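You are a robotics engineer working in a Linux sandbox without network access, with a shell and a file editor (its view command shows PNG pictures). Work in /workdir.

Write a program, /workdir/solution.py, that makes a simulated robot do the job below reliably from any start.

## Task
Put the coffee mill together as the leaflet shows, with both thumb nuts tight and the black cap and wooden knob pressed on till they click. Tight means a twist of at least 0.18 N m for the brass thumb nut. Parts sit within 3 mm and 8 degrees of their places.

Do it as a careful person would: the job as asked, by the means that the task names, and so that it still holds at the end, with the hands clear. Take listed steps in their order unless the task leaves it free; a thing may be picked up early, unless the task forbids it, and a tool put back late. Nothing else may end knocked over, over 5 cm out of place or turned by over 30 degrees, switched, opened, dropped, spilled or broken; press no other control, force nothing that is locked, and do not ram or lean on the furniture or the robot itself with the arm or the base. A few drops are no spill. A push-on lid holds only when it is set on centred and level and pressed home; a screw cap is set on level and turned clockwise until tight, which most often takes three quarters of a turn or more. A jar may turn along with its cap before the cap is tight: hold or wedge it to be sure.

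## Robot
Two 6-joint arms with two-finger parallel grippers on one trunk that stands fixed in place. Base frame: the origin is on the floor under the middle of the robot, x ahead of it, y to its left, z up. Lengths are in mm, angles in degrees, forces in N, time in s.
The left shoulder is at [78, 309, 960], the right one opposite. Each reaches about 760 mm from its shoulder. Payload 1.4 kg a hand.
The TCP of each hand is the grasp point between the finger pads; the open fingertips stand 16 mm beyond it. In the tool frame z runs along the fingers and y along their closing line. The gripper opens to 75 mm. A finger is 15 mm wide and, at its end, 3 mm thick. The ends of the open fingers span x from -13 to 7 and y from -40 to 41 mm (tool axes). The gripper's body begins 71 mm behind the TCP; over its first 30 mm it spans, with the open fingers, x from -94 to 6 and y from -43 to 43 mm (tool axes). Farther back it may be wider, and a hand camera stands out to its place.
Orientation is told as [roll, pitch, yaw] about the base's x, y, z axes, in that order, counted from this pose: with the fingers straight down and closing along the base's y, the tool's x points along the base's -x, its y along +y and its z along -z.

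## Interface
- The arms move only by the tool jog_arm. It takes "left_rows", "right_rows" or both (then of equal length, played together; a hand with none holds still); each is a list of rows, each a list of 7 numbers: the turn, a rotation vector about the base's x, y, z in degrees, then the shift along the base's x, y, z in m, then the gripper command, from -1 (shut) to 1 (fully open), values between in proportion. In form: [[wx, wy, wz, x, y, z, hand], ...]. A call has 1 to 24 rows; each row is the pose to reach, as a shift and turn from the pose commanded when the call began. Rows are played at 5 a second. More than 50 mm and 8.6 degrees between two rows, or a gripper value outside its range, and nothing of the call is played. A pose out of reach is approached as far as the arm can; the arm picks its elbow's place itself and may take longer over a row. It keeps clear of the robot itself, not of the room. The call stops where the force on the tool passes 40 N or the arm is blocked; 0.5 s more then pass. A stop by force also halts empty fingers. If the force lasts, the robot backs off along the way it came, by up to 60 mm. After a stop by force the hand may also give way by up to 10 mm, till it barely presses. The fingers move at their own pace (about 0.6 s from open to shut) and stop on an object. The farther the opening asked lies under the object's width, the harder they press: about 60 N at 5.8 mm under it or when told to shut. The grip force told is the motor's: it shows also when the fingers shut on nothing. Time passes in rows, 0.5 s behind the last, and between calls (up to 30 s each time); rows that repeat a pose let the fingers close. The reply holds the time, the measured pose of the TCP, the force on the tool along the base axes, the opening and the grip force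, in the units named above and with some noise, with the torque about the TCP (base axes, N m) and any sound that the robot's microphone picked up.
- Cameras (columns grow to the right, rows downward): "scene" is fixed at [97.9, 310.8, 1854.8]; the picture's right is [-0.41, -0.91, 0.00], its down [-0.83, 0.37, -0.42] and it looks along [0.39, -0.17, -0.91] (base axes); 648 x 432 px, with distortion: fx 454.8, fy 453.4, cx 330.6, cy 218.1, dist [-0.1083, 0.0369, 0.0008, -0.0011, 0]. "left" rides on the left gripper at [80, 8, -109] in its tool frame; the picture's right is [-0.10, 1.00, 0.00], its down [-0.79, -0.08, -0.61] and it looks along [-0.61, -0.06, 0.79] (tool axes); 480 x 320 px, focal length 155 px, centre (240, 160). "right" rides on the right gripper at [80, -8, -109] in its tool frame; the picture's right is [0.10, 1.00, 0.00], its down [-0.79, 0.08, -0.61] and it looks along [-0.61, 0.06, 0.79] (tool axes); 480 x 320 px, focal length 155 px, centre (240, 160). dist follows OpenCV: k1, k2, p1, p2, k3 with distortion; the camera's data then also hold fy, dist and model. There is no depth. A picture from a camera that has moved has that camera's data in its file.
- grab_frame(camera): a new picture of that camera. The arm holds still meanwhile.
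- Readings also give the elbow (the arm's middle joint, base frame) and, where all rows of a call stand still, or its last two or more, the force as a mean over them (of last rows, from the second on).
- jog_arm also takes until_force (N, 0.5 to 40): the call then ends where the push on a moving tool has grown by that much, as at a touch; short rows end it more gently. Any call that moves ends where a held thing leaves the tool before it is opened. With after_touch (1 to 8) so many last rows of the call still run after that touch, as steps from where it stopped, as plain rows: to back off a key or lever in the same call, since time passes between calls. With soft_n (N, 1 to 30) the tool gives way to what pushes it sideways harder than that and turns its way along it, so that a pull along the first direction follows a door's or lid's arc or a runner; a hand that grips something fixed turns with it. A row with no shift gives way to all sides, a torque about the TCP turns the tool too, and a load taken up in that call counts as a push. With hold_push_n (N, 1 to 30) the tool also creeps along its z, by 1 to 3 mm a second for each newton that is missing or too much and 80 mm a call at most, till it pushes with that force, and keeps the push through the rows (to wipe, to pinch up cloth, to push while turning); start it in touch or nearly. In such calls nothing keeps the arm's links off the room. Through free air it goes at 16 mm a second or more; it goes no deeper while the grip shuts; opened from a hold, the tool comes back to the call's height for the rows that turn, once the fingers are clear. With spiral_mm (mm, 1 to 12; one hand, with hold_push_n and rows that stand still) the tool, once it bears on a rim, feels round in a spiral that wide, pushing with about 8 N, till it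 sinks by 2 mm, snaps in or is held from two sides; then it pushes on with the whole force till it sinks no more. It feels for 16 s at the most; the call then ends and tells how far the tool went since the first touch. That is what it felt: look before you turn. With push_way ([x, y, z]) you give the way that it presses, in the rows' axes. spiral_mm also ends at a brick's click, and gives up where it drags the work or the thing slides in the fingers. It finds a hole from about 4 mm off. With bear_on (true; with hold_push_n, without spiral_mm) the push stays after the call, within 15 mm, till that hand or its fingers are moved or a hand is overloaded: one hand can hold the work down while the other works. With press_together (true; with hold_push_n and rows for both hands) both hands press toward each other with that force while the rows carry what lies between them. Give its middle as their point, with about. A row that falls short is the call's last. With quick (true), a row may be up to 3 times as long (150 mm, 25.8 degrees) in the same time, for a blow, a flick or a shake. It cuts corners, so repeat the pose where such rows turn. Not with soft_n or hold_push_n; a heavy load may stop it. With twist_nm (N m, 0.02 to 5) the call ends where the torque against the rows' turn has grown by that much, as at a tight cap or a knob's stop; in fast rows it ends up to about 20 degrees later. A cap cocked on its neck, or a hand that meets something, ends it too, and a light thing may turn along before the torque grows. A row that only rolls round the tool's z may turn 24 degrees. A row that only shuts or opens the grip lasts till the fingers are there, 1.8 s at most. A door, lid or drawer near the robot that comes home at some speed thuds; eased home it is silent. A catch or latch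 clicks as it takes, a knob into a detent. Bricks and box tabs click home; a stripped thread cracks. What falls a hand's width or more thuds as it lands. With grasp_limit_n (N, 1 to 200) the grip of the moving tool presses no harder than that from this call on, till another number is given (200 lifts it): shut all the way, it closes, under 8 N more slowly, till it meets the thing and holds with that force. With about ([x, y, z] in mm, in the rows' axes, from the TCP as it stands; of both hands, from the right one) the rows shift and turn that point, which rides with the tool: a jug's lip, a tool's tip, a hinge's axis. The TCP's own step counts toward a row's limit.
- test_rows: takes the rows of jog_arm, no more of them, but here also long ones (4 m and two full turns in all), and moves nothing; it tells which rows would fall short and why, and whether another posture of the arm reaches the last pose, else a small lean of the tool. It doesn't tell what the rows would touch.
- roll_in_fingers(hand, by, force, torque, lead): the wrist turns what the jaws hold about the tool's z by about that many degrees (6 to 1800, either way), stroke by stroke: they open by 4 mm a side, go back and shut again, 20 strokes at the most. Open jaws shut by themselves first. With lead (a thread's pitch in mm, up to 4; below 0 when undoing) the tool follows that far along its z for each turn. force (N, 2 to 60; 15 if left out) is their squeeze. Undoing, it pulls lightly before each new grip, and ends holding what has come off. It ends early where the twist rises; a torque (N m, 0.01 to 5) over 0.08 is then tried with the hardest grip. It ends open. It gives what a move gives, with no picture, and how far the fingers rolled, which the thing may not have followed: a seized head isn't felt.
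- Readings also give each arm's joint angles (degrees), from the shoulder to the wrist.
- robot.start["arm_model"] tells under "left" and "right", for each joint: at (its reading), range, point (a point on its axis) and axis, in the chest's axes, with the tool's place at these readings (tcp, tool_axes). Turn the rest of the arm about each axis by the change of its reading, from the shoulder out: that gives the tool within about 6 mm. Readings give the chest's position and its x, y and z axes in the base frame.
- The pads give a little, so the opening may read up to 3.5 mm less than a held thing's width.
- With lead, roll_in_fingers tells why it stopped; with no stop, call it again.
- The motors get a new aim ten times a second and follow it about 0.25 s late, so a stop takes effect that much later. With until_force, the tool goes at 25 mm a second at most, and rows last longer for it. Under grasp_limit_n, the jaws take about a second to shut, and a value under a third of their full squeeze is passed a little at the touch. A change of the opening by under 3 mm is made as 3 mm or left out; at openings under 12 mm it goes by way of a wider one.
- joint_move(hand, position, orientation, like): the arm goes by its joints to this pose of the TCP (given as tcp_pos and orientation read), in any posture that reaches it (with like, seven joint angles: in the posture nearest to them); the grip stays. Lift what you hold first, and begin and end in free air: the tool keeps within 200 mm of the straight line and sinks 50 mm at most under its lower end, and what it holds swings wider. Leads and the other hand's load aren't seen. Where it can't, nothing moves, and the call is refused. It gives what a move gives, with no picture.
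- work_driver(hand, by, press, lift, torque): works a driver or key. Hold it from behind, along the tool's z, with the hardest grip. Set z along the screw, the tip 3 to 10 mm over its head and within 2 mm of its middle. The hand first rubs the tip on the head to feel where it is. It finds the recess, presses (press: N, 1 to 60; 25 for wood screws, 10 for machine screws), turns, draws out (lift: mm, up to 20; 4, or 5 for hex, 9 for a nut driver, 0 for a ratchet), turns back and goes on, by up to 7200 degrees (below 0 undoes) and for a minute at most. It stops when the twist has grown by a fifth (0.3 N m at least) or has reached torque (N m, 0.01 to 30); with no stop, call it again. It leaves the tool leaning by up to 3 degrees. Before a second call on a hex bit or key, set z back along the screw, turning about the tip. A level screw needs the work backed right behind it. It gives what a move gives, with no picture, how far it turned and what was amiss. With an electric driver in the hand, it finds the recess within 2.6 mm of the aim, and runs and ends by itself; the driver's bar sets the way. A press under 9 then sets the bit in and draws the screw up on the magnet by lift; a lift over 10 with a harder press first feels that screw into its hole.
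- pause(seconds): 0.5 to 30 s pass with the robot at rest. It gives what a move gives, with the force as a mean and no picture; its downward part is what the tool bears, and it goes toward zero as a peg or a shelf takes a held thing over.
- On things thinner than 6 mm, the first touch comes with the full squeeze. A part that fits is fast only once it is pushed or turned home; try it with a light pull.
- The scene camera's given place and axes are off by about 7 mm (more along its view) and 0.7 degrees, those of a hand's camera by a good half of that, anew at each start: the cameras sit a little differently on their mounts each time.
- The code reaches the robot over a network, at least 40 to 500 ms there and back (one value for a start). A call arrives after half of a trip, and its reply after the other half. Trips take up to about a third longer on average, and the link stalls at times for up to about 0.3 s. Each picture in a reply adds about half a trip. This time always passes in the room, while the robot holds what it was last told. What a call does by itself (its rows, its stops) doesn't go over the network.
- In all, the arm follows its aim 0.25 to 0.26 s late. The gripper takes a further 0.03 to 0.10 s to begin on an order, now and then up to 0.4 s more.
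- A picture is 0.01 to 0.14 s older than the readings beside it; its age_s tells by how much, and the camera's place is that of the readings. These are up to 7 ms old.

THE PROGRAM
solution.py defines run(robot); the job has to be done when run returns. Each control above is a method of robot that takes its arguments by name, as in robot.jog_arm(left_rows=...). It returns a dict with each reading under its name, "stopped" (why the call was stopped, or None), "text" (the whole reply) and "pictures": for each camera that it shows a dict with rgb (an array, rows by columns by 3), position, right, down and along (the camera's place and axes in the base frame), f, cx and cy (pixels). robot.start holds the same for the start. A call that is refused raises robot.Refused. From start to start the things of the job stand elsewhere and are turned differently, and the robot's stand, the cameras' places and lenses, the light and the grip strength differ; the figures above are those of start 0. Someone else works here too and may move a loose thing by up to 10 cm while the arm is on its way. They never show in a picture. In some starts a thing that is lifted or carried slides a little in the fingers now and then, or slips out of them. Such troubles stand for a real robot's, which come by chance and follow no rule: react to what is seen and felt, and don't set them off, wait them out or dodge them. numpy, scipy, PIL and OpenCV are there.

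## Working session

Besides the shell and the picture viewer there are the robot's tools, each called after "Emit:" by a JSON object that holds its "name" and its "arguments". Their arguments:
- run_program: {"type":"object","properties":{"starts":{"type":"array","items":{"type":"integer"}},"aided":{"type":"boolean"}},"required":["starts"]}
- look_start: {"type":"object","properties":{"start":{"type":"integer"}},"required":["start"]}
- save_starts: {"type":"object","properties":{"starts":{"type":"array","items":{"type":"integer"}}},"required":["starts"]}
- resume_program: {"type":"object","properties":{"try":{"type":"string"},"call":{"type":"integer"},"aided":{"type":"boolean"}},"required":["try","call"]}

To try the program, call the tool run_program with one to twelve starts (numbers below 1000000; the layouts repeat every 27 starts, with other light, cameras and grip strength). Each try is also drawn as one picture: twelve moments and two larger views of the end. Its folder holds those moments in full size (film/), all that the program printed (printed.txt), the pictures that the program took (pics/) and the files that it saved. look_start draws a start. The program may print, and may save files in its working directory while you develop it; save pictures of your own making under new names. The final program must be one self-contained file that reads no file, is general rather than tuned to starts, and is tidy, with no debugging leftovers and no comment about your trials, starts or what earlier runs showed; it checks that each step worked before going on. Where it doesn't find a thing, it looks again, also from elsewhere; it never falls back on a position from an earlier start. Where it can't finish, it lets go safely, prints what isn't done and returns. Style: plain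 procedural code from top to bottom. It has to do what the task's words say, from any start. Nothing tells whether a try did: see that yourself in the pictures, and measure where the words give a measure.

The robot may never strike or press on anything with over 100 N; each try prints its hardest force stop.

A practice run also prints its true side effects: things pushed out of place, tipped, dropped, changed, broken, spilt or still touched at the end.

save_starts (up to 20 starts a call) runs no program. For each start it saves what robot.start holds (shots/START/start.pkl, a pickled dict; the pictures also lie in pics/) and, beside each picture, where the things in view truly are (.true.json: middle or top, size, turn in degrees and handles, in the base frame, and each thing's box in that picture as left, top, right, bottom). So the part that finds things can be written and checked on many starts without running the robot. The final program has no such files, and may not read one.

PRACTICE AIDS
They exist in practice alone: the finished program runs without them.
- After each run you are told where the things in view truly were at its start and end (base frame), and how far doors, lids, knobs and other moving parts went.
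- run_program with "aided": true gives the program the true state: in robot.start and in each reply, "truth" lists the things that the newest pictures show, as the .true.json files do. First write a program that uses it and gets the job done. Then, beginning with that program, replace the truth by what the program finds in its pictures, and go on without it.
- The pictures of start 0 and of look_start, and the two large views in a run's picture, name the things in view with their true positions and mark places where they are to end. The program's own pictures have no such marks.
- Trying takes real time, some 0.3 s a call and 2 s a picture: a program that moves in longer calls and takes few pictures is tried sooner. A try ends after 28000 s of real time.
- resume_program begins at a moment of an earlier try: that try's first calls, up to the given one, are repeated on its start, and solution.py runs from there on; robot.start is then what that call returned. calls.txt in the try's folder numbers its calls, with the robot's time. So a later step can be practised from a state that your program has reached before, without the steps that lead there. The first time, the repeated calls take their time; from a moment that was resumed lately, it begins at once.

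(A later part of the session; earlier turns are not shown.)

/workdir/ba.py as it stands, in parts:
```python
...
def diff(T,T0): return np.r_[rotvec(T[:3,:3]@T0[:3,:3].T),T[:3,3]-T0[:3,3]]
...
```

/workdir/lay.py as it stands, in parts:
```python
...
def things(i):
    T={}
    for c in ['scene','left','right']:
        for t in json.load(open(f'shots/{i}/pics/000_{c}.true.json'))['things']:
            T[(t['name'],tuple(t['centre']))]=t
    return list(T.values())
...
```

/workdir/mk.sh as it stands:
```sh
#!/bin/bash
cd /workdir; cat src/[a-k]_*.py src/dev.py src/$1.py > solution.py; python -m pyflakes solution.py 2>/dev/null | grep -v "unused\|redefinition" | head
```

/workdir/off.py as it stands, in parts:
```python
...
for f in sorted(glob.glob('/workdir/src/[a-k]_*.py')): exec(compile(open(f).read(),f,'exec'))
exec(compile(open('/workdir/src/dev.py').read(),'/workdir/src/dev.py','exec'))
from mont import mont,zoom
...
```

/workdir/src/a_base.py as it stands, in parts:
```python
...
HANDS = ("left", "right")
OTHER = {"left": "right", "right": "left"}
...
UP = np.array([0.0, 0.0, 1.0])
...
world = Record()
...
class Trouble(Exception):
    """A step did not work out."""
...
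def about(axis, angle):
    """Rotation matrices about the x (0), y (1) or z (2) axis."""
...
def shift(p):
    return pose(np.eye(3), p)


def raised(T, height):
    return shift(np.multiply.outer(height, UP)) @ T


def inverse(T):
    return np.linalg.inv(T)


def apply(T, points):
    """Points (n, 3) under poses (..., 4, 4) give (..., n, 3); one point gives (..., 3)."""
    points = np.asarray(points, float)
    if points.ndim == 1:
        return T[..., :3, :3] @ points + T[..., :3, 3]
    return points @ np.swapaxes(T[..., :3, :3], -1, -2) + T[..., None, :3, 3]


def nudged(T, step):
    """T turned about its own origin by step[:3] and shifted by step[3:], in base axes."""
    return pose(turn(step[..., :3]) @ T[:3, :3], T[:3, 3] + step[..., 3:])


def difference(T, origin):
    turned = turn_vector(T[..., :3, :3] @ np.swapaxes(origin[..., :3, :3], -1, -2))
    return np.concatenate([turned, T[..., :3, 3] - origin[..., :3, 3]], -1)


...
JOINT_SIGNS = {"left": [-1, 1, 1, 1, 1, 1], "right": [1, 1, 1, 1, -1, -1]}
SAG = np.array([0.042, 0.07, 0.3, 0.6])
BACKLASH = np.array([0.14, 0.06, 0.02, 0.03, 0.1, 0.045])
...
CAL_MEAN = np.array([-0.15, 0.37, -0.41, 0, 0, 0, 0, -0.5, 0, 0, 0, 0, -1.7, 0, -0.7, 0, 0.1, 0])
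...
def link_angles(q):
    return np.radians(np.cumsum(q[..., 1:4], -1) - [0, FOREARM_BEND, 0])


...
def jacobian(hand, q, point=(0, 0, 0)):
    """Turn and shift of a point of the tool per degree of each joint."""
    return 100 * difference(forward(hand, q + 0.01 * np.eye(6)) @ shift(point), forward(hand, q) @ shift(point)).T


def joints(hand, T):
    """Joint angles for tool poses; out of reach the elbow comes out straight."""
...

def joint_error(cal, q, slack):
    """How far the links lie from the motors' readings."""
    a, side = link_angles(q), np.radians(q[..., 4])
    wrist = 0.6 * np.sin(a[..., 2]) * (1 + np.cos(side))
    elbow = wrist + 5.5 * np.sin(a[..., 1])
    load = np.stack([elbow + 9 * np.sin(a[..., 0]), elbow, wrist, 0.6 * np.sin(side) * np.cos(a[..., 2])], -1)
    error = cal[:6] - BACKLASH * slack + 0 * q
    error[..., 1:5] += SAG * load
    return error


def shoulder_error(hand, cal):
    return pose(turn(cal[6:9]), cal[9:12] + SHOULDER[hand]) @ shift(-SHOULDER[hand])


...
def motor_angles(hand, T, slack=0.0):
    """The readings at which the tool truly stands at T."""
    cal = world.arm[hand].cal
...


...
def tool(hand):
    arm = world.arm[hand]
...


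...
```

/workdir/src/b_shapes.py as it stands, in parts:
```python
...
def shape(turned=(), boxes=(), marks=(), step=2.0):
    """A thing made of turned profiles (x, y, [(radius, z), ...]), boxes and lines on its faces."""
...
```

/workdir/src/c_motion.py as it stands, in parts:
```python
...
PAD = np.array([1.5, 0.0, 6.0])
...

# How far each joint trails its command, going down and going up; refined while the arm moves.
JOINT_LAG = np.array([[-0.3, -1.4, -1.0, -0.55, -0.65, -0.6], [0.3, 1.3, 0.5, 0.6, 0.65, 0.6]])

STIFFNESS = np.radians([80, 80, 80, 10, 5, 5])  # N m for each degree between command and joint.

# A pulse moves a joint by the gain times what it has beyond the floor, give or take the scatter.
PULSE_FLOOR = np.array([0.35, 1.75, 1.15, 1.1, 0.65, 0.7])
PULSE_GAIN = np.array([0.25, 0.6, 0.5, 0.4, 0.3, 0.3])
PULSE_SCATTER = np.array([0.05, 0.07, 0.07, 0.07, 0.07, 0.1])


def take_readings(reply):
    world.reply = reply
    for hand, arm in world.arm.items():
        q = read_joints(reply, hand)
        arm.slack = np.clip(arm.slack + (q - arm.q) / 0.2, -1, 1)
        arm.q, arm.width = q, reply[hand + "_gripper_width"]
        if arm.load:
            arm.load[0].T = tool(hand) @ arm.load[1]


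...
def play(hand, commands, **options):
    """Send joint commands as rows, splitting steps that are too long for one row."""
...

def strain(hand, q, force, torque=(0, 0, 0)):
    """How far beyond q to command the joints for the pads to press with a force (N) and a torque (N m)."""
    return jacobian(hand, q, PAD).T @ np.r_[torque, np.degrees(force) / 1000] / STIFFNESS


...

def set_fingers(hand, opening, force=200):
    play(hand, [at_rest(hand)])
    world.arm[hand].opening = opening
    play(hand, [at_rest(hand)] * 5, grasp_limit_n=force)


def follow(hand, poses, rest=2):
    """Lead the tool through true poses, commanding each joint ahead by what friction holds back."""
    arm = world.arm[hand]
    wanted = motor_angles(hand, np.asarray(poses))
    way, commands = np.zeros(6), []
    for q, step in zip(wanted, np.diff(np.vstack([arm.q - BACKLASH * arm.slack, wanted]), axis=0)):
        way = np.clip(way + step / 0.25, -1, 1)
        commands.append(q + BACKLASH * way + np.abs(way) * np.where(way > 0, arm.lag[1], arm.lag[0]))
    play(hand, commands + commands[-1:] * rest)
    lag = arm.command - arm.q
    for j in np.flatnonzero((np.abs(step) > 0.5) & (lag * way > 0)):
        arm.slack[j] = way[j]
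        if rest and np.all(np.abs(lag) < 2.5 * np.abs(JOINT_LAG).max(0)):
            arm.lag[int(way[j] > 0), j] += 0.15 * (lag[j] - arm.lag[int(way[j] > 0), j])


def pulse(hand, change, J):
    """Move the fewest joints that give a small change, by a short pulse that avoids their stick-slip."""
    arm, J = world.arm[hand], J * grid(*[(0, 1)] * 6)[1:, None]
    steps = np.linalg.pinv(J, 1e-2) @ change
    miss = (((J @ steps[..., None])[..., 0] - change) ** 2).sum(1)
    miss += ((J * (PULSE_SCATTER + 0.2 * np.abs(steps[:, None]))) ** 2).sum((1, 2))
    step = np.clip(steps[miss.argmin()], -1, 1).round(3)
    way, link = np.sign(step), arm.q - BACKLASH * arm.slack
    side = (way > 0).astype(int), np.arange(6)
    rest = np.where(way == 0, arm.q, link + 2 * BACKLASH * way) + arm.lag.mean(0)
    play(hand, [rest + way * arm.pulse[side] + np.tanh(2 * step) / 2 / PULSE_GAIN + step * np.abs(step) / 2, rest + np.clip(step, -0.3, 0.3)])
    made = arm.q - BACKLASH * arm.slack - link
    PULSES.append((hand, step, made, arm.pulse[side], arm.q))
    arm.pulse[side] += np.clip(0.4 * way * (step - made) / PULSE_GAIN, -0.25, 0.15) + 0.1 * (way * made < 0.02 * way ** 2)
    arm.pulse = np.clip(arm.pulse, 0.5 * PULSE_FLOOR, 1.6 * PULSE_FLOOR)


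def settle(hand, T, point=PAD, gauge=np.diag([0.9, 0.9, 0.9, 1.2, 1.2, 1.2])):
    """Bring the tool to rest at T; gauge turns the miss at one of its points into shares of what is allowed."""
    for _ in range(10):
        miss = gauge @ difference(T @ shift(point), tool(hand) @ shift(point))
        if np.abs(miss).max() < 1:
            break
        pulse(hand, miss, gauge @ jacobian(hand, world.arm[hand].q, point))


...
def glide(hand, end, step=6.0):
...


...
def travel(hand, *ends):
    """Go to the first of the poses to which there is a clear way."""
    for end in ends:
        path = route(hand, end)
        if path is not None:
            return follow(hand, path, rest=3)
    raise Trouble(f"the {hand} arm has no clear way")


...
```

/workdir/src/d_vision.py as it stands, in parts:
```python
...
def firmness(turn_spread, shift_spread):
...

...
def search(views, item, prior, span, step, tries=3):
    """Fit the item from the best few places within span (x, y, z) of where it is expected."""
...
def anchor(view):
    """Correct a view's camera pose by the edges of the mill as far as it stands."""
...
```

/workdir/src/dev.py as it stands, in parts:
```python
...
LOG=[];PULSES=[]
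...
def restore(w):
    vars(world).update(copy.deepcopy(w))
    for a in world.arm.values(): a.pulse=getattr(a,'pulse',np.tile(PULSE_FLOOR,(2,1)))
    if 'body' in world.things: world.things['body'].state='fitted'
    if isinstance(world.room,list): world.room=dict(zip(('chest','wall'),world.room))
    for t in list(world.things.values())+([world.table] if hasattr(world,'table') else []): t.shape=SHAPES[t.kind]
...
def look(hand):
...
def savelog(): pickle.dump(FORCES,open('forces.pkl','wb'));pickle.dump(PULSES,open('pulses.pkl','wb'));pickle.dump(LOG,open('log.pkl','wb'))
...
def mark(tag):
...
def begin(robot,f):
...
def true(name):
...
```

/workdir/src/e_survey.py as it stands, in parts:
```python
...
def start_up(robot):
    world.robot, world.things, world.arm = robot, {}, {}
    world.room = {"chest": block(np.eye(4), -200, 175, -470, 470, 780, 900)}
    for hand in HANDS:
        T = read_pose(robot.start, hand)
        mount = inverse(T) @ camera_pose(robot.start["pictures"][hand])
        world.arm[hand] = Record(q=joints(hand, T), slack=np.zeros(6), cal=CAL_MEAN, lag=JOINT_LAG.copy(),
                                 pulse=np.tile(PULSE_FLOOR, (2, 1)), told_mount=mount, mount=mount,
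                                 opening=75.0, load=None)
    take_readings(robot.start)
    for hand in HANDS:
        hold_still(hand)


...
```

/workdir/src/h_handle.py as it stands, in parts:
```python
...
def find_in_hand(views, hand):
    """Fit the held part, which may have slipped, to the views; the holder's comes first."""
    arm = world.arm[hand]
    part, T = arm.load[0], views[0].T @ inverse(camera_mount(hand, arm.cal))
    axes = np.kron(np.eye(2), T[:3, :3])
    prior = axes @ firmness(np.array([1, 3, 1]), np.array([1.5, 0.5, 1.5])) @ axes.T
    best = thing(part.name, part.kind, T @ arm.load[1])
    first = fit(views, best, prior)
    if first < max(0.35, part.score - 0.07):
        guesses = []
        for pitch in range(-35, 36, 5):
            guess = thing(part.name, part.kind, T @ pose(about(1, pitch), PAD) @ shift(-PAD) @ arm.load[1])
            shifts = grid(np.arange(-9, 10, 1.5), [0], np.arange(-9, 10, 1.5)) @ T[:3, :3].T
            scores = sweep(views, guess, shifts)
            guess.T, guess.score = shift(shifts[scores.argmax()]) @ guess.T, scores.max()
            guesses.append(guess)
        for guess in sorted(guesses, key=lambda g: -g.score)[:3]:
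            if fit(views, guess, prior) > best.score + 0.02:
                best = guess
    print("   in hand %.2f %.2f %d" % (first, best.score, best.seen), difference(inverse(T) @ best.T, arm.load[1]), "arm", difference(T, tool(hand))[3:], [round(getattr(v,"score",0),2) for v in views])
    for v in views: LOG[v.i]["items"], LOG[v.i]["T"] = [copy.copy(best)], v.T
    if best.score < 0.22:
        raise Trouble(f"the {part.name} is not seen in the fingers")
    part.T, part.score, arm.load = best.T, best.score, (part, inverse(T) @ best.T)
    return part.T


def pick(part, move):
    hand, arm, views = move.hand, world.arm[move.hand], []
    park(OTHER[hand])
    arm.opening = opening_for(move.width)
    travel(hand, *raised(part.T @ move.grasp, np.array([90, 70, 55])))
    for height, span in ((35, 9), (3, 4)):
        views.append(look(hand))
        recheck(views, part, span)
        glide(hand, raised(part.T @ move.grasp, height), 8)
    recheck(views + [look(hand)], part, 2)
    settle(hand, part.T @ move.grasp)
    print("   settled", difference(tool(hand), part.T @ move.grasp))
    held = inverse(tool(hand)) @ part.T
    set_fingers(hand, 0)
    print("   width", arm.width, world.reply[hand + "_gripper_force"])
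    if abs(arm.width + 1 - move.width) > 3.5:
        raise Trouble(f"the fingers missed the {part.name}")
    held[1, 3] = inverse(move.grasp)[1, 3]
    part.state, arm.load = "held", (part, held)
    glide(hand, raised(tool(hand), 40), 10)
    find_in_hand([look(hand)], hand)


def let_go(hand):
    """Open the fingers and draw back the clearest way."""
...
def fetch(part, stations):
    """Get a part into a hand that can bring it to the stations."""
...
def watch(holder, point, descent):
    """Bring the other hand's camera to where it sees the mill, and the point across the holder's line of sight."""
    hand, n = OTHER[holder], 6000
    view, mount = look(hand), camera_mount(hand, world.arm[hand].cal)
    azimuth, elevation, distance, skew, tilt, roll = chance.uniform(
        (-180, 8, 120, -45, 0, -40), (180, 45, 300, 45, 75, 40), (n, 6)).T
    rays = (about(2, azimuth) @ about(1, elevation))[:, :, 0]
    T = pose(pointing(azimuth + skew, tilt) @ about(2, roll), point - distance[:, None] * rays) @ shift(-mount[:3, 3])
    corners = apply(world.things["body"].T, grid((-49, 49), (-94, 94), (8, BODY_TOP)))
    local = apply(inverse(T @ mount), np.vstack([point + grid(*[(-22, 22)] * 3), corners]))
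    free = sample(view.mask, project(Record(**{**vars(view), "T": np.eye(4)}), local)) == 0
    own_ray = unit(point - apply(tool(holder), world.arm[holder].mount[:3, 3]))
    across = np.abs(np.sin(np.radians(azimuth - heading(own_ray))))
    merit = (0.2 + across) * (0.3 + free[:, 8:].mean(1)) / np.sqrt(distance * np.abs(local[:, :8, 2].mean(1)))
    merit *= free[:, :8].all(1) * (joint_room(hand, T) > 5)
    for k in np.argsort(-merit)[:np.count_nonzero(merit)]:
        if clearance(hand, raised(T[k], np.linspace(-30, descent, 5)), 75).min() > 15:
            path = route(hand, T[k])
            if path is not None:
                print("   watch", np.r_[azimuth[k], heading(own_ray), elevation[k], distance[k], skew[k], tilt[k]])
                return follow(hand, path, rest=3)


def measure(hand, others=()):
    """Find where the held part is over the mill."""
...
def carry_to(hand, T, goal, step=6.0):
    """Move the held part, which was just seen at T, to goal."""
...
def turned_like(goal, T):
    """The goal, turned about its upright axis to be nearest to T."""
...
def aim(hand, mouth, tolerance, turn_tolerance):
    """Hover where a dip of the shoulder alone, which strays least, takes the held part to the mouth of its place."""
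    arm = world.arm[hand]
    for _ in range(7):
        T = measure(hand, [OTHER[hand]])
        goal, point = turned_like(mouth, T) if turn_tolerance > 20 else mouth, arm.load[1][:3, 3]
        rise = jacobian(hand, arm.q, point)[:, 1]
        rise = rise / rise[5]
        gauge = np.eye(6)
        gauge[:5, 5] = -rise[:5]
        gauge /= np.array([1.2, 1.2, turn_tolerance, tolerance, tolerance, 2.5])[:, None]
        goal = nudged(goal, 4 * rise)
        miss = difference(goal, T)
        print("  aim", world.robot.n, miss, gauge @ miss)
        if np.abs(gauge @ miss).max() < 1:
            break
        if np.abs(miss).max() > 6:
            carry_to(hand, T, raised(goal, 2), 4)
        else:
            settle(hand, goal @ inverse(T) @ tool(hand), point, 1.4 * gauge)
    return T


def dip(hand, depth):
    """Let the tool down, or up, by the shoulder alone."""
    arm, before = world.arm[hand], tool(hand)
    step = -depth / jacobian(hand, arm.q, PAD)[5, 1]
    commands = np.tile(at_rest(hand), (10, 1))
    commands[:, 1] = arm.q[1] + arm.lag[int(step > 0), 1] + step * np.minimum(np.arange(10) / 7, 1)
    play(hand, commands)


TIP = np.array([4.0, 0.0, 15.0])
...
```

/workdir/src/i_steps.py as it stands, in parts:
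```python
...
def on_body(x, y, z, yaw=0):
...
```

View /workdir/v/a.png

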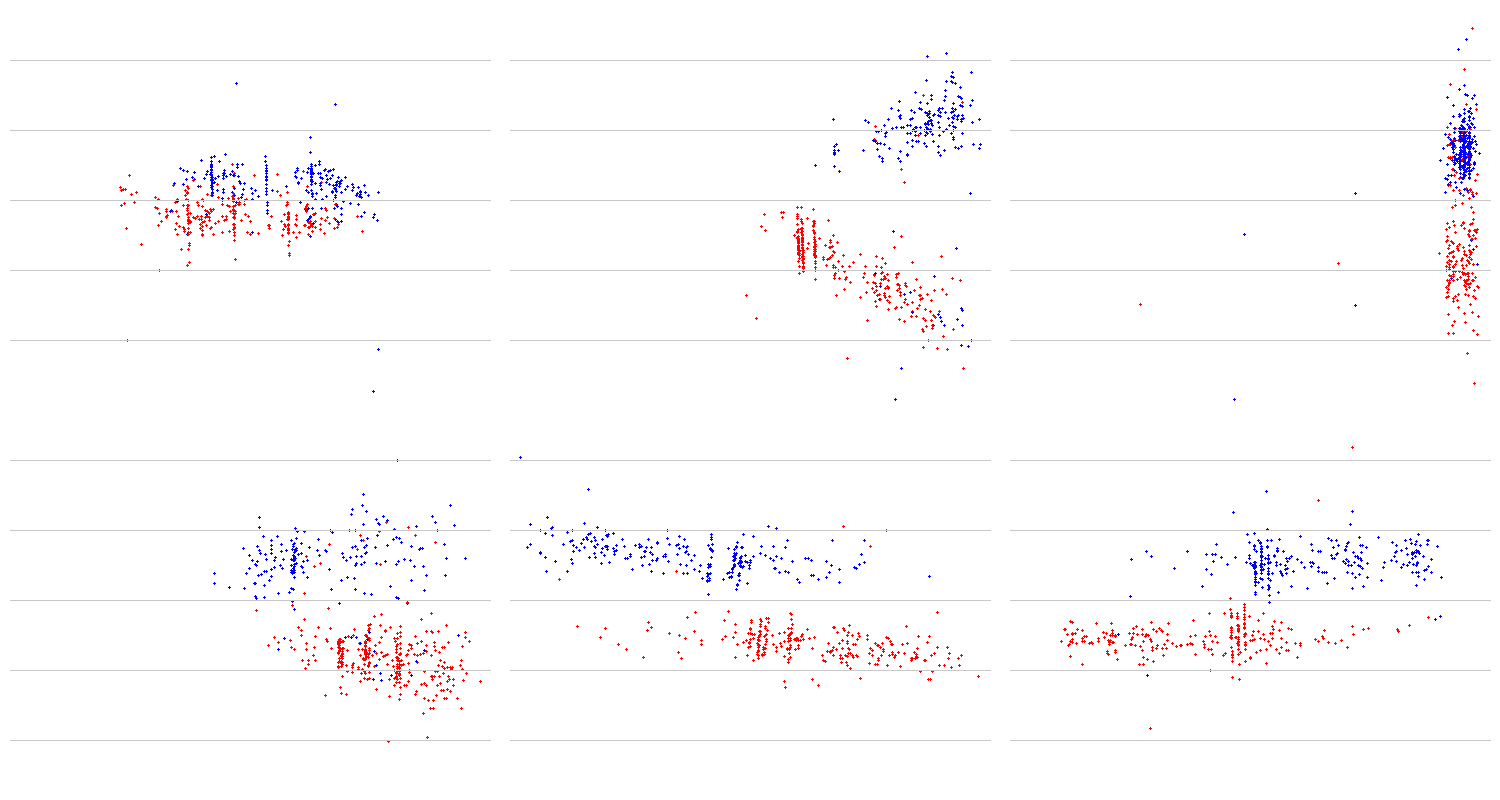

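```bash
cd /workdir && python - <<'E'
p='src/a_base.py';s=open(p).read()
a=s.index('def joint_error(');b=s.index('def shoulder_error')
s=s[:a]+'''def joint_loads(q):
    """The torques (N m) that the arm's own weight puts on its joints."""
    a, side = link_angles(q), np.radians(q[..., 4])
    wrist = 0.6 * np.sin(a[..., 2]) * (1 + np.cos(side))
    elbow = wrist + 5.5 * np.sin(a[..., 1])
    shoulder = elbow + 9 * np.sin(a[..., 0])
    return np.stack([0 * side, shoulder, elbow, wrist, 0.6 * np.sin(side) * np.cos(a[..., 2]), 0 * side], -1)


def joint_error(cal, q, slack):
    """How far the links lie from the motors' readings."""
    return cal[:6] - BACKLASH * slack + SAG * joint_loads(q)


'''+s[b:]
s=s.replace("SAG = np.array([0.042, 0.07, 0.3, 0.6])","SAG = np.array([0, 0.042, 0.07, 0.3, 0.6, 0])")
open(p,'w').write(s)

p='src/c_motion.py';s=open(p).read()
a=s.index('# How far each joint trails');b=s.index('def take_readings')
s=s[:a]+'''STIFFNESS = np.radians([80, 80, 80, 10, 5, 5])  # N m for each degree between command and joint.

# Friction holds a joint back by so many degrees, and by so many more for each N m of load.
FRICTION = np.array([[0.25, 0.28, 0.3, 0.5, 0.53, 0.55], [0, 0.098, 0.085, 0.45, 0.42, 0]])

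# Learned while moving: each joint's share of that friction, its uncompensated share of load, and the weight held.
DRAG_MEAN = np.r_[[1.0] * 6, 0, -0.035, -0.025, -0.022, -0.07, 0, 0.4]
DRAG_SPREAD = np.r_[[0.25] * 6, [0.02] * 6, 0.7]
LAG_SCATTER = np.array([0.2, 0.25, 0.3, 0.2, 0.13, 0.13])

# A pulse moves a joint by the gain times what it has beyond the friction, give or take the scatter.
PULSE_GAIN = np.array([0.25, 0.6, 0.5, 0.4, 0.3, 0.3])
PULSE_SCATTER = np.array([0.05, 0.15, 0.15, 0.05, 0.05, 0.1])


'''+s[b:]
a=s.index('def strain(');b=s.index('def set_fingers')
s=s[:a]+'''def strain(hand, q, force, torque=(0, 0, 0), point=PAD):
    """How far beyond q to command the joints for a point of the tool to exert a force (N) and a torque (N m)."""
    return jacobian(hand, q, point).T @ np.r_[torque, np.degrees(force) / 1000] / STIFFNESS


def lag_terms(hand, q, way):
    """The matrix that turns the arm's drag into how far its joints, moving in these ways, trail their commands."""
    load, loads = world.arm[hand].load, joint_loads(q)
    carried = strain(hand, q, UP, point=apply(load[1], load[0].shape.middle)) if load else np.zeros(6)
    return np.c_[np.diag(way * (FRICTION[0] + FRICTION[1] * np.abs(loads))), np.diag(loads / STIFFNESS), carried]


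def command_for(hand, q, way=0):
    return q + lag_terms(hand, q, way) @ world.arm[hand].drag


def at_rest(hand):
    """The command under which the arm stays where it is and presses on nothing."""
    return command_for(hand, world.arm[hand].q)


def learn_drag(hand):
    """Refine the drag by the lag at the end of a move through free air."""
    arm = world.arm[hand]
    terms = lag_terms(hand, arm.q, arm.way)
    for j in np.flatnonzero(arm.way):
        surprise, reach = arm.command[j] - arm.q[j] - terms[j] @ arm.drag, arm.drag_doubt @ terms[j]
        gain = reach / max(terms[j] @ reach + LAG_SCATTER[j] ** 2, surprise ** 2 / 4)
        arm.drag, arm.drag_doubt = arm.drag + gain * surprise, arm.drag_doubt - np.outer(gain, reach)


'''+s[b:]
a=s.index('def follow(');b=s.index('def pulse(')
s=s[:a]+'''def follow(hand, poses, rest=2):
    """Lead the tool through true poses, commanding each joint ahead by what friction holds back."""
    arm = world.arm[hand]
    wanted = motor_angles(hand, np.asarray(poses))
    way, commands = np.zeros(6), []
    for q, step in zip(wanted, np.diff(np.vstack([arm.q - BACKLASH * arm.slack, wanted]), axis=0)):
        way = np.clip(way + step / 0.25, -1, 1)
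        commands.append(command_for(hand, q + BACKLASH * way, way))
    play(hand, commands + commands[-1:] * rest)
    arm.way = np.trunc(way) * (np.abs(step) > 0.3)


'''+s[b:]
a=s.index('    way, link = np.sign(step)');b=s.index('def settle(')
s=s[:a]+'''    way, link = np.sign(step), arm.q - BACKLASH * arm.slack
    side = (way > 0).astype(int), np.arange(6)
    start = np.where(way == 0, arm.q, link + 2 * BACKLASH * way)
    beyond = way * arm.pulse[side] + np.tanh(2 * step) / 2 / PULSE_GAIN + step * np.abs(step) / 2
    play(hand, [command_for(hand, start, 1.2 * way) + beyond, command_for(hand, start) + np.clip(step, -0.3, 0.3)])
    made = arm.q - BACKLASH * arm.slack - link
    PULSES.append((hand, step, made, arm.pulse[side], arm.q))
    stuck = way * made < 0.02 * way ** 2
    arm.pulse[side] += np.clip(0.4 * way * (step - made) / PULSE_GAIN, -0.25, 0.15) + 0.1 * stuck
    arm.pulse = np.clip(arm.pulse, -0.7, 1.2)


'''+s[b:]
s=s.replace("            return follow(hand, path, rest=3)\n","            follow(hand, path, rest=3)\n            return learn_drag(hand)\n")
s=s.replace('''    for _ in range(10):
        miss = gauge''','''    world.arm[hand].pulse *= 0.6
    for _ in range(10):
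        miss = gauge''')
open(p,'w').write(s)

p='src/e_survey.py';s=open(p).read()
s=s.replace('''cal=CAL_MEAN, lag=JOINT_LAG.copy(),
                                 pulse=np.tile(PULSE_FLOOR, (2, 1)), told_mount=mount, mount=mount,
                                 opening=75.0, load=None)''','''cal=CAL_MEAN, drag=DRAG_MEAN,
                                 drag_doubt=np.diag(DRAG_SPREAD ** 2), pulse=np.zeros((2, 6)), told_mount=mount,
                                 mount=mount, opening=75.0, load=None)''')
open(p,'w').write(s)
p='src/dev.py';s=open(p).read()
s=s.replace("    for a in world.arm.values(): a.pulse=getattr(a,'pulse',np.tile(PULSE_FLOOR,(2,1)))","    for a in world.arm.values():\n        if not hasattr(a,'drag'): a.drag,a.drag_doubt,a.pulse=DRAG_MEAN,np.diag(DRAG_SPREAD**2),np.zeros((2,6))")
open(p,'w').write(s)
p='src/h_handle.py';s=open(p).read()
s=s.replace('''    glide(hand, raised(tool(hand), 40), 10)
''','''    arm.drag, arm.drag_doubt[-1, -1] = np.r_[arm.drag[:-1], DRAG_MEAN[-1]], DRAG_SPREAD[-1] ** 2
    glide(hand, raised(tool(hand), 40), 10)
    learn_drag(hand)
    print("   weight", arm.drag[-1])
''')
s=s.replace('''    arm, before = world.arm[hand], tool(hand)
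    step = -depth / jacobian(hand, arm.q, PAD)[5, 1]
    commands = np.tile(at_rest(hand), (10, 1))
    commands[:, 1] = arm.q[1] + arm.lag[int(step > 0), 1] + step * np.minimum(np.arange(10) / 7, 1)
    play(hand, commands)
''','''    q = world.arm[hand].q
    step = np.eye(6)[1] * -depth / jacobian(hand, q, PAD)[5, 1]
    play(hand, command_for(hand, q, np.sign(step)) + np.outer(np.minimum(np.arange(10) / 7, 1), step))
''')
s=s.replace('''        gauge /= np.array([1.2, 1.2, turn_tolerance, tolerance, tolerance, 2.5])[:, None]
        goal = nudged(goal, 4 * rise)''','''        gauge /= np.array([1.8, 1.8, turn_tolerance, tolerance, tolerance, 4.5])[:, None]
        goal = nudged(goal, 6.5 * rise)''')
s=s.replace('''        if np.abs(miss).max() > 6:
            carry_to(hand, T, raised(goal, 2), 4)''','''        if np.abs(miss).max() > 7 or miss[5] > 4.5:
            carry_to(hand, T, raised(goal, 1.5), 4)''')
s=s.replace('[round(getattr(v,"score",0),2) for v in views]','np.array([getattr(v,"score",0) for v in views])')
open(p,'w').write(s)
E
grep -n "lag\b" src/[a-k]_*.py
```

```text
src/c_motion.py:128:    """Refine the drag by the lag at the end of a move through free air."""
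```

```bash
cd /workdir && cat >> src/i_steps.py <<'E'
def bring_over(part, seat, heights):
    """Fetch a part and hold it over its seat at the last of the heights, with the other hand looking on."""
    hand, goal = fetch(part, raised(seat, np.array(heights)))
    above = raised(goal, heights[-1] - heights[0])
    travel(hand, above @ inverse(world.arm[hand].load[1]))
    watch(hand, raised(seat, np.mean(heights))[:3, 3], heights[-1] - heights[0])
    return hand, raised(goal, -heights[0])


def enter(hand, mouth, tolerance, turn_tolerance=90, depth=5):
    """Get the held part into, or onto, what it meets at the mouth."""
    for _ in range(5):
        T = aim(hand, mouth, tolerance, turn_tolerance)
        dip(hand, T[2, 3] - mouth[2, 3] + depth)
        T = measure(hand, [OTHER[hand]])
        print(" enter", world.robot.n, difference(T, mouth), true(world.arm[hand].load[0].name))
        if T[2, 3] < mouth[2, 3] - depth / 2:
            return T
    raise Trouble("does not go in")


def inspect(part, seat):
    views = [anchor(look(hand)) for hand in HANDS]
    part.T = raised(seat, 8)
    search(views, part, firmness(3, np.array([2, 2, 20])), (1, 1, 12), 1)
    for v in views: LOG[v.i]["items"], LOG[v.i]["T"] = [copy.copy(part)], v.T
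    print(" INSPECT", part.name, "%.2f %d" % (part.score, part.seen), difference(part.T, seat), true(part.name))
    part.state = "fitted"


E
python - <<'E'
p='/workdir/src/h_handle.py';s=open(p).read()
s=s.replace('''    view, mount = look(hand), camera_mount''','''    set_fingers(hand, 75)
    view, mount = look(hand), camera_mount''')
open(p,'w').write(s)
E
cat > src/ex4.py <<'E'
def run(robot):
    begin(robot,'runs/023_start0/w_dr2.pkl')
    try:
        d=world.things['drawer'];d.T=on_body(-4.5,0,10);d.state='fitted'
        part=world.things['ring']
        h,seat=bring_over(part,on_body(0,0,59.5),[11,27,45])
        enter(h,raised(seat,17.5),0.35);let_go(h);inspect(part,seat);mark('ring')
        part=world.things['spindle']
        h,seat=bring_over(part,on_body(0,0,59.5),[0,20,50]);mark('sp0')
        T=enter(h,raised(seat,14.5),0.4,depth=7)
        carry_to(h,T,turned_like(seat,T),2);print(difference(measure(h,[OTHER[h]]),seat))
        let_go(h);inspect(part,seat);mark('spindle')
    finally:
        savelog()
E
./mk.sh ex4
```

```text
(no output)
```

Emit:
{"name": "resume_program", "arguments": {"try": "023_start0", "call": 121, "aided": true}}

```text
start 0: the program crashed; ended at 370 s after 81 calls; force stops 0; side effects: mill ring is still touched; picture: runs/025_start0/film.png
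truly, at the start (base frame, mm): grounds drawer middle [523.0, -332.0, 761.0], turned -16.0 degrees; ring burr middle [524.0, 345.0, 749.0], turned 86.0 degrees; burr spindle middle [683.0, 69.0, 806.0], turned -53.0 degrees; bean hopper middle [420.0, -49.0, 763.0], turned -48.0 degrees; brass bush middle [432.0, 346.0, 749.0], turned 161.0 degrees; hopper lid middle [545.0, 497.0, 752.0], turned 77.0 degrees; grind dial middle [452.0, 112.0, 749.0], turned 45.0 degrees; mill crank middle [567.0, -209.0, 755.0], turned -157.0 degrees; brass thumb nut middle [659.0, -200.0, 749.0], turned 104.0 degrees; brass thumb nut middle [539.0, -133.0, 749.0], turned 80.0 degrees; black spindle cap middle [477.0, 217.0, 750.0], turned -174.0 degrees; wooden crank knob middle [426.0, -208.0, 754.0], turned 67.0 degrees; leaflet middle [679.0, 456.0, 888.0], turned -93.0 degrees
truly, at the end (base frame, mm): grounds drawer middle [565.0, 102.0, 771.0], turned -92.0 degrees; ring burr middle [581.0, 102.0, 826.0], turned 56.0 degrees; burr spindle middle [683.0, 69.0, 806.0], turned -53.0 degrees; bean hopper middle [420.0, -49.0, 763.0], turned -48.0 degrees; brass bush middle [432.0, 346.0, 749.0], turned 161.0 degrees; hopper lid middle [545.0, 497.0, 752.0], turned 77.0 degrees; grind dial middle [405.0, 213.0, 749.0], turned 59.0 degrees; mill crank middle [567.0, -209.0, 755.0], turned -157.0 degrees; brass thumb nut middle [659.0, -200.0, 749.0], turned 104.0 degrees; brass thumb nut middle [539.0, -133.0, 749.0], turned 80.0 degrees; black spindle cap middle [477.0, 217.0, 750.0], turned -174.0 degrees; wooden crank knob middle [426.0, -208.0, 754.0], turned 67.0 degrees; leaflet middle [679.0, 456.0, 888.0], turned -93.0 degrees
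.15 -0.07 -0.16  0.06  0.02  0.08] arm [0.63 0.71 0.47] [0.52 0.5 ]
  aim 52 [ 0.18 -1.12  0.    2.08 -0.61  8.24] [ 0.27 -0.17  0.    0.65  0.26  1.83]
   in hand 0.53 0.53 118 [-0.14  0.23  0.16 -0.41 -0.09 -0.18] arm [ 0.45  1.16 -1.  ] [0.53 0.5 ]
  aim 55 [-0.21 -0.23 -0.   -0.98 -1.36 -0.92] [-0.14 -0.18 -0.   -2.27 -4.1  -0.21]
   in hand 0.54 0.54 119 [-0.09  0.01  0.1   0.05  0.05 -0.14] arm [0.64 0.73 0.03] [0.53 0.5 ]
  aim 59 [ 0.61 -0.56  0.   -0.13  0.36 -1.03] [ 0.32 -0.37  0.    0.22  0.8  -0.23]
   in hand 0.51 0.51 79 [ 0.24 -0.14 -0.27  0.41  0.06  0.26] arm [0.66 0.51 0.39] [0.54 0.49]
 enter 62 [-0.92  0.81 -0.33 -0.79 -0.13 -2.05] [([581.0, 102.0, 825.0], 55.0, 1, 76.0)]
   in hand 0.50 0.50 81 [ 0.1  -0.09 -0.12 -0.02 -0.01  0.1 ] arm [0.67 0.54 0.37] [0.54 0.49]
  aim 64 [ 0.85 -1.44  0.01  2.17 -0.4   8.62] [ 0.65 -0.32  0.    0.65  0.94  1.92]
   in hand 0.55 0.55 116 [-0.17  0.19  0.19 -0.38 -0.09 -0.33] arm [ 0.41  0.98 -0.96] [0.53 0.49]
  aim 67 [-0.03 -0.35  0.   -0.52 -0.55 -0.41] [-0.03 -0.21  0.   -1.24 -1.65 -0.09]
   in hand 0.55 0.55 117 [ 0.02  0.03 -0.02 -0.04 -0.03  0.04] arm [0.76 0.78 0.01] [0.54 0.49]
  aim 70 [ 0.35 -0.52  0.   -0.35  0.01 -0.42] [ 0.19 -0.31  0.   -0.76 -0.06 -0.09]
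   in hand 0.55 0.55 109 [ 0.01 -0.09 -0.01  0.63  0.09  0.09] arm [0.69 0.65 0.49] [0.53 0.49]
 enter 73 [-0.42  0.47  0.2  -0.34  0.27 -0.45] [([581.0, 102.0, 826.0], 56.0, 0, 77.0)]
   in hand 0.53 0.53 103 [ 0.03 -0.05 -0.03  0.03  0.06  0.02] arm [0.7  0.66 0.48] [0.53 0.49]
  aim 75 [ 0.23 -1.09  0.    1.77 -0.88  6.99] [ 0.27 -0.22  0.    0.6  -0.82  1.55]
   in hand 0.55 0.55 116 [-0.02  0.25  0.02 -0.59 -0.16 -0.23] arm [ 0.37  0.74 -1.06] [0.54 0.49]
  aim 78 [-0.13 -0.67  0.    0.2  -0.1   1.21] [-0.05 -0.3   0.   -0.13 -0.    0.27]
   in hand 0.52 0.52 91 [ 0.17 -0.23 -0.19  0.38  0.16  0.14] arm [0.63 0.59 0.36] [0.52 0.49]
 enter 81 [-0.23  0.44  0.44 -0.3   0.3  -0.52] [([581.0, 102.0, 826.0], 56.0, 0, 77.0)]
Traceback (most recent call last):
  File "solution.py", line 1598, in run
    enter(h,raised(seat,17.5),0.35);let_go(h);inspect(part,seat);mark('ring')
    ~~~~~^^^^^^^^^^^^^^^^^^^^^^^^^^
  File "solution.py", line 1529, in enter
    raise Trouble("does not go in")
<run_path>.Trouble: does not go in
```

```bash
cd /workdir && grep -v "in hand" runs/025_start0/printed.txt | cut -c1-150 | head -24
```

```text
 plan ring left True 0.53 1.00 0.6308785460199865 [  6.56  35.73 127.84 -31.54   1.92   1.72] [-19.92  38.21  99.34  -5.55  -0.7   -0.63]
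   recheck 0.57 157 [-0.   -0.02  0.01 -0.33 -2.03  0.24] [ 0.   -0.01  0.  ]
   recheck 0.51 135 [-0.    0.   -0.   -0.58  0.    0.53] [-0.    0.09  0.01]
   recheck 0.59 104 [-0.   -0.03  0.    0.35 -0.07 -0.28] [-0.01 -0.03 -0.05]
   settled [-0.39  0.08 -0.4  -1.07 -0.02  1.74]
   width 48.2 60.0
   weight 0.7304558794134404
   watch [ 59.28 -21.86  21.29 253.82 -25.45  29.77]
  aim 29 [ -0.59  -1.42  -0.     5.99   4.48 -16.34] [-0.68 -1.69 -0.   25.62  9.48 -3.63]
  aim 32 [ 0.05 -0.46  0.   -0.76 -1.07 -2.09] [-0.01 -0.37  0.   -0.93 -3.52 -0.46]
  aim 36 [ 0.09 -0.76  0.    0.59 -0.    2.75] [ 0.1  -0.27  0.    0.01  0.61  0.61]
 enter 39 [-0.37  0.39 -1.2  -0.64  0.15 -1.49] [([581.0, 102.0, 825.0], 55.0, 0, 76.0)]
  aim 41 [ 0.2  -1.06  0.    1.99 -0.67  8.06] [ 0.28 -0.14  0.    0.51  0.01  1.79]
  aim 44 [-0.23 -0.27 -0.   -0.96 -1.61 -1.56] [-0.16 -0.23 -0.   -1.86 -4.94 -0.35]
  aim 47 [ 0.03 -0.32  0.   -0.23  0.31 -1.65] [-0.02 -0.27  0.    0.3   0.51 -0.37]
 enter 50 [-0.2   0.45 -1.31 -0.65  0.06 -1.65] [([581.0, 102.0, 825.0], 55.0, 0, 76.0)]
  aim 52 [ 0.18 -1.12  0.    2.08 -0.61  8.24] [ 0.27 -0.17  0.    0.65  0.26  1.83]
  aim 55 [-0.21 -0.23 -0.   -0.98 -1.36 -0.92] [-0.14 -0.18 -0.   -2.27 -4.1  -0.21]
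  aim 59 [ 0.61 -0.56  0.   -0.13  0.36 -1.03] [ 0.32 -0.37  0.    0.22  0.8  -0.23]
 enter 62 [-0.92  0.81 -0.33 -0.79 -0.13 -2.05] [([581.0, 102.0, 825.0], 55.0, 1, 76.0)]
  aim 64 [ 0.85 -1.44  0.01  2.17 -0.4   8.62] [ 0.65 -0.32  0.    0.65  0.94  1.92]
  aim 67 [-0.03 -0.35  0.   -0.52 -0.55 -0.41] [-0.03 -0.21  0.   -1.24 -1.65 -0.09]
  aim 70 [ 0.35 -0.52  0.   -0.35  0.01 -0.42] [ 0.19 -0.31  0.   -0.76 -0.06 -0.09]
 enter 73 [-0.42  0.47  0.2  -0.34  0.27 -0.45] [([581.0, 102.0, 826.0], 56.0, 0, 77.0)]
```

```bash
cd /workdir && python - <<'E'
import pickle,numpy as np
np.set_printoptions(precision=2,suppress=True,linewidth=200)
for d,ns in(('025',(37,48,60,71,79)),('024',(34,59,84,164))):
  F=pickle.load(open(f'runs/{d}_start0/forces.pkl','rb'))
  for a,(h,n,c,q,f,t,m) in zip(F,F[1:]):
    if n in ns: print(h,n,c-q,q-a[3])
E
grep -c . runs/025_start0/calls.txt; tail -3 runs/025_start0/calls.txt | cut -c1-200
```

```text
left 37 [ 0.01  1.04 -0.42 -0.93 -0.03 -0.02] [-0.01  0.64  0.06 -0.07 -0.02 -0.01]
left 48 [-0.02  0.95 -0.44 -0.82 -0.07 -0.07] [ 0.02  1.2   0.07 -0.19  0.01  0.04]
left 60 [-0.02  0.97 -0.45 -0.84 -0.07 -0.09] [ 0.02  1.11  0.09 -0.17  0.01  0.08]
left 71 [-0.05  1.13 -0.41 -0.91 -0.03 -0.1 ] [ 0.05  0.89  0.05 -0.1  -0.    0.08]
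left 79 [-0.12  1.01 -0.52 -0.76  0.15 -0.12] [ 0.12  0.84  0.15 -0.24 -0.16  0.1 ]
left 34 [ 0.06  1.09 -0.36  0.21  0.02 -0.02] [-0.06  0.88  0.11 -0.39 -0.02  0.02]
left 59 [ 0.07  1.08 -0.34  0.14 -0.   -0.07] [-0.07  0.92  0.07 -0.31  0.    0.07]
left 84 [-0.04  1.07 -0.33  0.22  0.08 -0.04] [ 0.04  1.07  0.06 -0.39 -0.08  0.04]
left 164 [ 0.03  1.12 -0.38  0.22 -0.04 -0.07] [-0.03  0.96  0.11 -0.41  0.04  0.07]
202
200 369.0 s jog_arm
201 369.3 s grab_frame
202 369.8 s grab_frame
```

```bash
cd /workdir && python - <<'E'
p='src/h_handle.py';s=open(p).read()
a=s.index('TIP = ')
s=s[:a]+'''def sink(hand, goal, most=5.0):
    """Let the tool down to goal; while it is held up it presses harder, up to most (N), and feels round."""
    arm = world.arm[hand]
    point, force = arm.load[1][:3, 3] if arm.load else TIP, 0.0
    while force <= most and (short := tool(hand)[2, 3] - goal[2, 3]) > 1:
        q = motor_angles(hand, raised(goal, max(short - 4, 0)))
        command = command_for(hand, q, np.clip((q - arm.q) / 0.25, -1, 1))
        pushes = force * (about(2, np.arange(8) * 90.0) @ [0.7, 0, -1])
        play(hand, [command + strain(hand, q, push, point=point) for push in [*pushes, -force * UP]])
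        print("   sink", world.robot.n, force, difference(tool(hand) @ shift(point), goal @ shift(point)))
        force = force + 1 if tool(hand)[2, 3] - goal[2, 3] > short - 1.5 else 0


'''+s[a:]
open(p,'w').write(s)
p='src/i_steps.py';s=open(p).read()
s=s.replace('''        dip(hand, T[2, 3] - mouth[2, 3] + depth)
''','''        inside = raised(turned_like(mouth, T), -depth) @ inverse(T) @ tool(hand)
        dip(hand, T[2, 3] - mouth[2, 3] + 3)
        sink(hand, inside)
''')
open(p,'w').write(s)
p='src/ex4.py';s=open(p).read()
s=s.replace("carry_to(h,T,turned_like(seat,T),2)","sink(h,turned_like(seat,T)@inverse(T)@tool(h))")
open(p,'w').write(s)
p='src/dev.py';s=open(p).read()
s+='''
import builtins
_out=open('out.txt','w') if __name__!='off' and __name__!='__main__' else None
def print(*a):
    builtins.print(*a,file=_out,flush=True)
'''
open(p,'w').write(s)
E
cat > o.sh <<'E'
#!/bin/bash
d=$(ls -d /workdir/runs/${1:-*} | tail -1); echo $d; grep -v "${2:-in hand\|recheck}" $d/out.txt | sed 's/  */ /g' | cut -c1-170
E
chmod +x o.sh; ./mk.sh ex4
```

```text
(no output)
```

Emit:
{"name": "resume_program", "arguments": {"try": "023_start0", "call": 121, "aided": true}}

```text
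start 0: the program ran to its end; ended at 453 s after 120 calls; force stops 0; side effects: none; picture: runs/026_start0/film.png
truly, at the start (base frame, mm): grounds drawer middle [523.0, -332.0, 761.0], turned -16.0 degrees; ring burr middle [524.0, 345.0, 749.0], turned 86.0 degrees; burr spindle middle [683.0, 69.0, 806.0], turned -53.0 degrees; bean hopper middle [420.0, -49.0, 763.0], turned -48.0 degrees; brass bush middle [432.0, 346.0, 749.0], turned 161.0 degrees; hopper lid middle [545.0, 497.0, 752.0], turned 77.0 degrees; grind dial middle [452.0, 112.0, 749.0], turned 45.0 degrees; mill crank middle [567.0, -209.0, 755.0], turned -157.0 degrees; brass thumb nut middle [659.0, -200.0, 749.0], turned 104.0 degrees; brass thumb nut middle [539.0, -133.0, 749.0], turned 80.0 degrees; black spindle cap middle [477.0, 217.0, 750.0], turned -174.0 degrees; wooden crank knob middle [426.0, -208.0, 754.0], turned 67.0 degrees; leaflet middle [679.0, 456.0, 888.0], turned -93.0 degrees
truly, at the end (base frame, mm): grounds drawer middle [565.0, 102.0, 771.0], turned -92.0 degrees; ring burr middle [581.0, 101.0, 809.0], turned 56.0 degrees; burr spindle middle [581.0, 102.0, 866.0], turned -53.0 degrees; bean hopper middle [420.0, -49.0, 763.0], turned -48.0 degrees; brass bush middle [432.0, 346.0, 749.0], turned 161.0 degrees; hopper lid middle [545.0, 497.0, 752.0], turned 77.0 degrees; grind dial middle [405.0, 213.0, 749.0], turned 59.0 degrees; mill crank middle [567.0, -209.0, 755.0], turned -157.0 degrees; brass thumb nut middle [659.0, -200.0, 749.0], turned 104.0 degrees; brass thumb nut middle [539.0, -133.0, 749.0], turned 80.0 degrees; black spindle cap middle [477.0, 217.0, 750.0], turned -174.0 degrees; wooden crank knob middle [426.0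, -208.0, 754.0], turned 67.0 degrees; leaflet middle [679.0, 456.0, 888.0], turned -93.0 degrees
```

```bash
cd /workdir && ./o.sh
```

```text
/workdir/runs/026_start0
 plan ring left True 0.53 1.00 0.6308785460199865 [ 6.56 35.73 127.84 -31.54 1.92 1.72] [-19.92 38.21 99.34 -5.55 -0.7 -0.63]
 settled [-0.13 -0.12 -0.18 -0.53 -0.19 0.21]
 width 48.4 60.1
 weight 1.1308535507004487
 watch [ 59.28 -21.35 21.29 253.82 -25.45 29.77]
 aim 25 [ -0.04 -0.87 0. 4.19 5.01 -18.67] [-0.43 -1.51 0. 21.4 10.6 -4.15]
 aim 28 [-0.02 -0.46 0. -1.19 -0.12 -3.94] [-0.09 -0.47 0. -1.12 -1.2 -0.88]
 aim 33 [ 0.22 -1.34 0. 0.38 -0.02 0.74] [ 0.14 -0.7 0. 0.65 0.1 0.16]
 sink 35 0.0 [-0.29 0.18 0.08 0.08 -0.39 3.31]
 sink 36 1.0 [-0.27 0.15 0.05 0.33 -0.09 2.67]
 sink 37 2.0 [-0.31 0.05 0.03 0.04 -0.13 2.26]
 sink 38 3.0 [-0.09 0.36 0.07 -1.15 0.58 -3.74]
 enter 40 [-0.13 -0.58 0.09 -0.34 0.27 -6.94] [([581.0, 102.0, 819.0], 56.0, 1, 70.0)]
 INSPECT ring 0.75 134 [ 0.07 0.17 -0. -0.54 -0.52 -0.1 ] [([581.0, 101.0, 809.0], 56.0, 0, 60.0)]
MARK ring 166
 plan spindle left True 0.95 0.97 0.9897859326053932 [-19.68 61.23 53.08 17.7 0.58 0.51] [-19.92 30.98 92.77 8.26 -0.7 -0.63]
 settled [ 0.16 0.6 -0.14 -0.43 0.46 0.15]
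 width 7.2 59.7
 weight 1.0838590974938873
 watch [103.23 -22.92 11.61 186.07 -12.54 69.1 ]
MARK sp0 184
 aim 65 [ -0.69 -1.85 0. 5.78 -2.82 -21.96] [ -0.85 -2.23 0. 24.1 -10.78 -4.88]
 aim 68 [-0.45 -1.11 -0. -0.31 -0.77 -3.98] [-0.33 -0.83 -0. 1.25 -2.71 -0.89]
 aim 80 [-0.66 -2.02 0. 1.16 0.36 0.62] [-0.35 -1.09 0. 2.57 1.04 0.14]
 aim 92 [-0.88 -1.86 -0. 0.93 0.14 0.53] [-0.48 -1.01 -0. 2.03 0.47 0.12]
 aim 104 [-0.54 -1.36 -0. -0.35 -0.34 -0.71] [-0.32 -0.79 -0. -0.51 -0.99 -0.16]
 sink 106 0.0 [ 0.09 0.26 -0.02 0.09 0.04 2.11]
 sink 107 0 [ 0.08 0.2 -0.02 -0.07 0.41 -0.23]
 enter 109 [ 0.04 -0.03 0.06 1.15 -0.45 -6.69] [([581.0, 102.0, 874.0], -54.0, 1, 68.0)]
 sink 110 0.0 [-0.01 -0.11 -0.02 0.53 -0.22 3.83]
 sink 111 0 [-0.06 -0.27 0. 0.96 -0.44 2.4 ]
 sink 112 1 [-0.05 -0.06 -0.04 -0.17 -0.28 1.87]
 sink 113 2 [ 0.04 0.13 -0.05 -0.36 -0.14 -1.13]
[-0.01 0.05 0.06 0.03 -0.39 0.07]
 INSPECT spindle 0.62 182 [ 0.04 -0.18 -0. 0.73 -0.42 0.64] [([581.0, 102.0, 866.0], -53.0, 0, 60.0)]
MARK spindle 241
```

```bash
cd /workdir && python - <<'E'
p='src/h_handle.py';s=open(p).read()
s=s.replace("[1.8, 1.8, turn_tolerance","[3, 3, turn_tolerance").replace("if np.abs(miss).max() > 7 or miss[5] > 4.5:","if np.any(np.abs(miss) > [2.5, 2.5, 3, 4, 4, 6]) or miss[5] > 4.5:")
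open(p,'w').write(s)
p='src/i_steps.py';s=open(p).read()
a=s.index('def enter(')
s=s[:a]+'''def lower(hand, goal, keyed=False):
    """Bring the held part over goal and then down to it, by stages and by sight."""
    for _ in range(10):
        T = measure(hand, [OTHER[hand]])
        goal = goal if keyed else turned_like(goal, T)
        miss = difference(T, goal)
        print("  lower", world.robot.n, miss)
        if miss[5] < 5:
            return
        carry_to(hand, T, raised(goal, max(miss[5] - (25 if np.abs(miss[:5]).max() < 2.5 else 5), 0)), 3)


'''+s[a:]
s=s.replace("inside = raised(turned_like(mouth, T), -depth)","inside = raised(turned_like(mouth, T) if turn_tolerance > 20 else mouth, -depth)")
open(p,'w').write(s)
E
cat > src/ex4.py <<'E'
def run(robot):
    begin(robot,'runs/026_start0/w_spindle.pkl')
    try:
        world.things['ring'].T=world.things['spindle'].T=on_body(0,0,60)
        part=world.things['hopper']
        h,seat=bring_over(part,on_body(0,0,77,90),[0,30,70,100,135]);mark('ho0')
        lower(h,raised(seat,34),True)
        T=enter(h,raised(seat,25.5),0.4,0.3)
        sink(h,seat@inverse(T)@tool(h));print(difference(measure(h,[OTHER[h]]),seat))
        let_go(h);inspect(part,seat);mark('hopper')
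    finally:
        savelog()
E
./mk.sh ex4
```

```text
(no output)
```

Emit:
{"name": "resume_program", "arguments": {"try": "026_start0", "call": 241, "aided": true}}

```text
start 0: the program ran to its end; ended at 576 s after 87 calls; force stops 0; side effects: none; picture: runs/027_start0/film.png
truly, at the start (base frame, mm): grounds drawer middle [523.0, -332.0, 761.0], turned -16.0 degrees; ring burr middle [524.0, 345.0, 749.0], turned 86.0 degrees; burr spindle middle [683.0, 69.0, 806.0], turned -53.0 degrees; bean hopper middle [420.0, -49.0, 763.0], turned -48.0 degrees; brass bush middle [432.0, 346.0, 749.0], turned 161.0 degrees; hopper lid middle [545.0, 497.0, 752.0], turned 77.0 degrees; grind dial middle [452.0, 112.0, 749.0], turned 45.0 degrees; mill crank middle [567.0, -209.0, 755.0], turned -157.0 degrees; brass thumb nut middle [659.0, -200.0, 749.0], turned 104.0 degrees; brass thumb nut middle [539.0, -133.0, 749.0], turned 80.0 degrees; black spindle cap middle [477.0, 217.0, 750.0], turned -174.0 degrees; wooden crank knob middle [426.0, -208.0, 754.0], turned 67.0 degrees; leaflet middle [679.0, 456.0, 888.0], turned -93.0 degrees
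truly, at the end (base frame, mm): grounds drawer middle [565.0, 102.0, 771.0], turned -92.0 degrees; burr spindle middle [582.0, 102.0, 866.0], turned -52.0 degrees; bean hopper middle [581.0, 102.0, 841.0], turned -92.0 degrees; brass bush middle [432.0, 346.0, 749.0], turned 161.0 degrees; hopper lid middle [545.0, 497.0, 752.0], turned 77.0 degrees; grind dial middle [405.0, 213.0, 749.0], turned 59.0 degrees; mill crank middle [567.0, -209.0, 755.0], turned -157.0 degrees; brass thumb nut middle [659.0, -200.0, 749.0], turned 104.0 degrees; brass thumb nut middle [539.0, -133.0, 749.0], turned 80.0 degrees; black spindle cap middle [477.0, 217.0, 750.0], turned -174.0 degrees; wooden crank knob middle [426.0, -208.0, 754.0], turned 67.0 degrees; leaflet middle [679.0, 456.0, 888.0], turned -93.0 degrees
```

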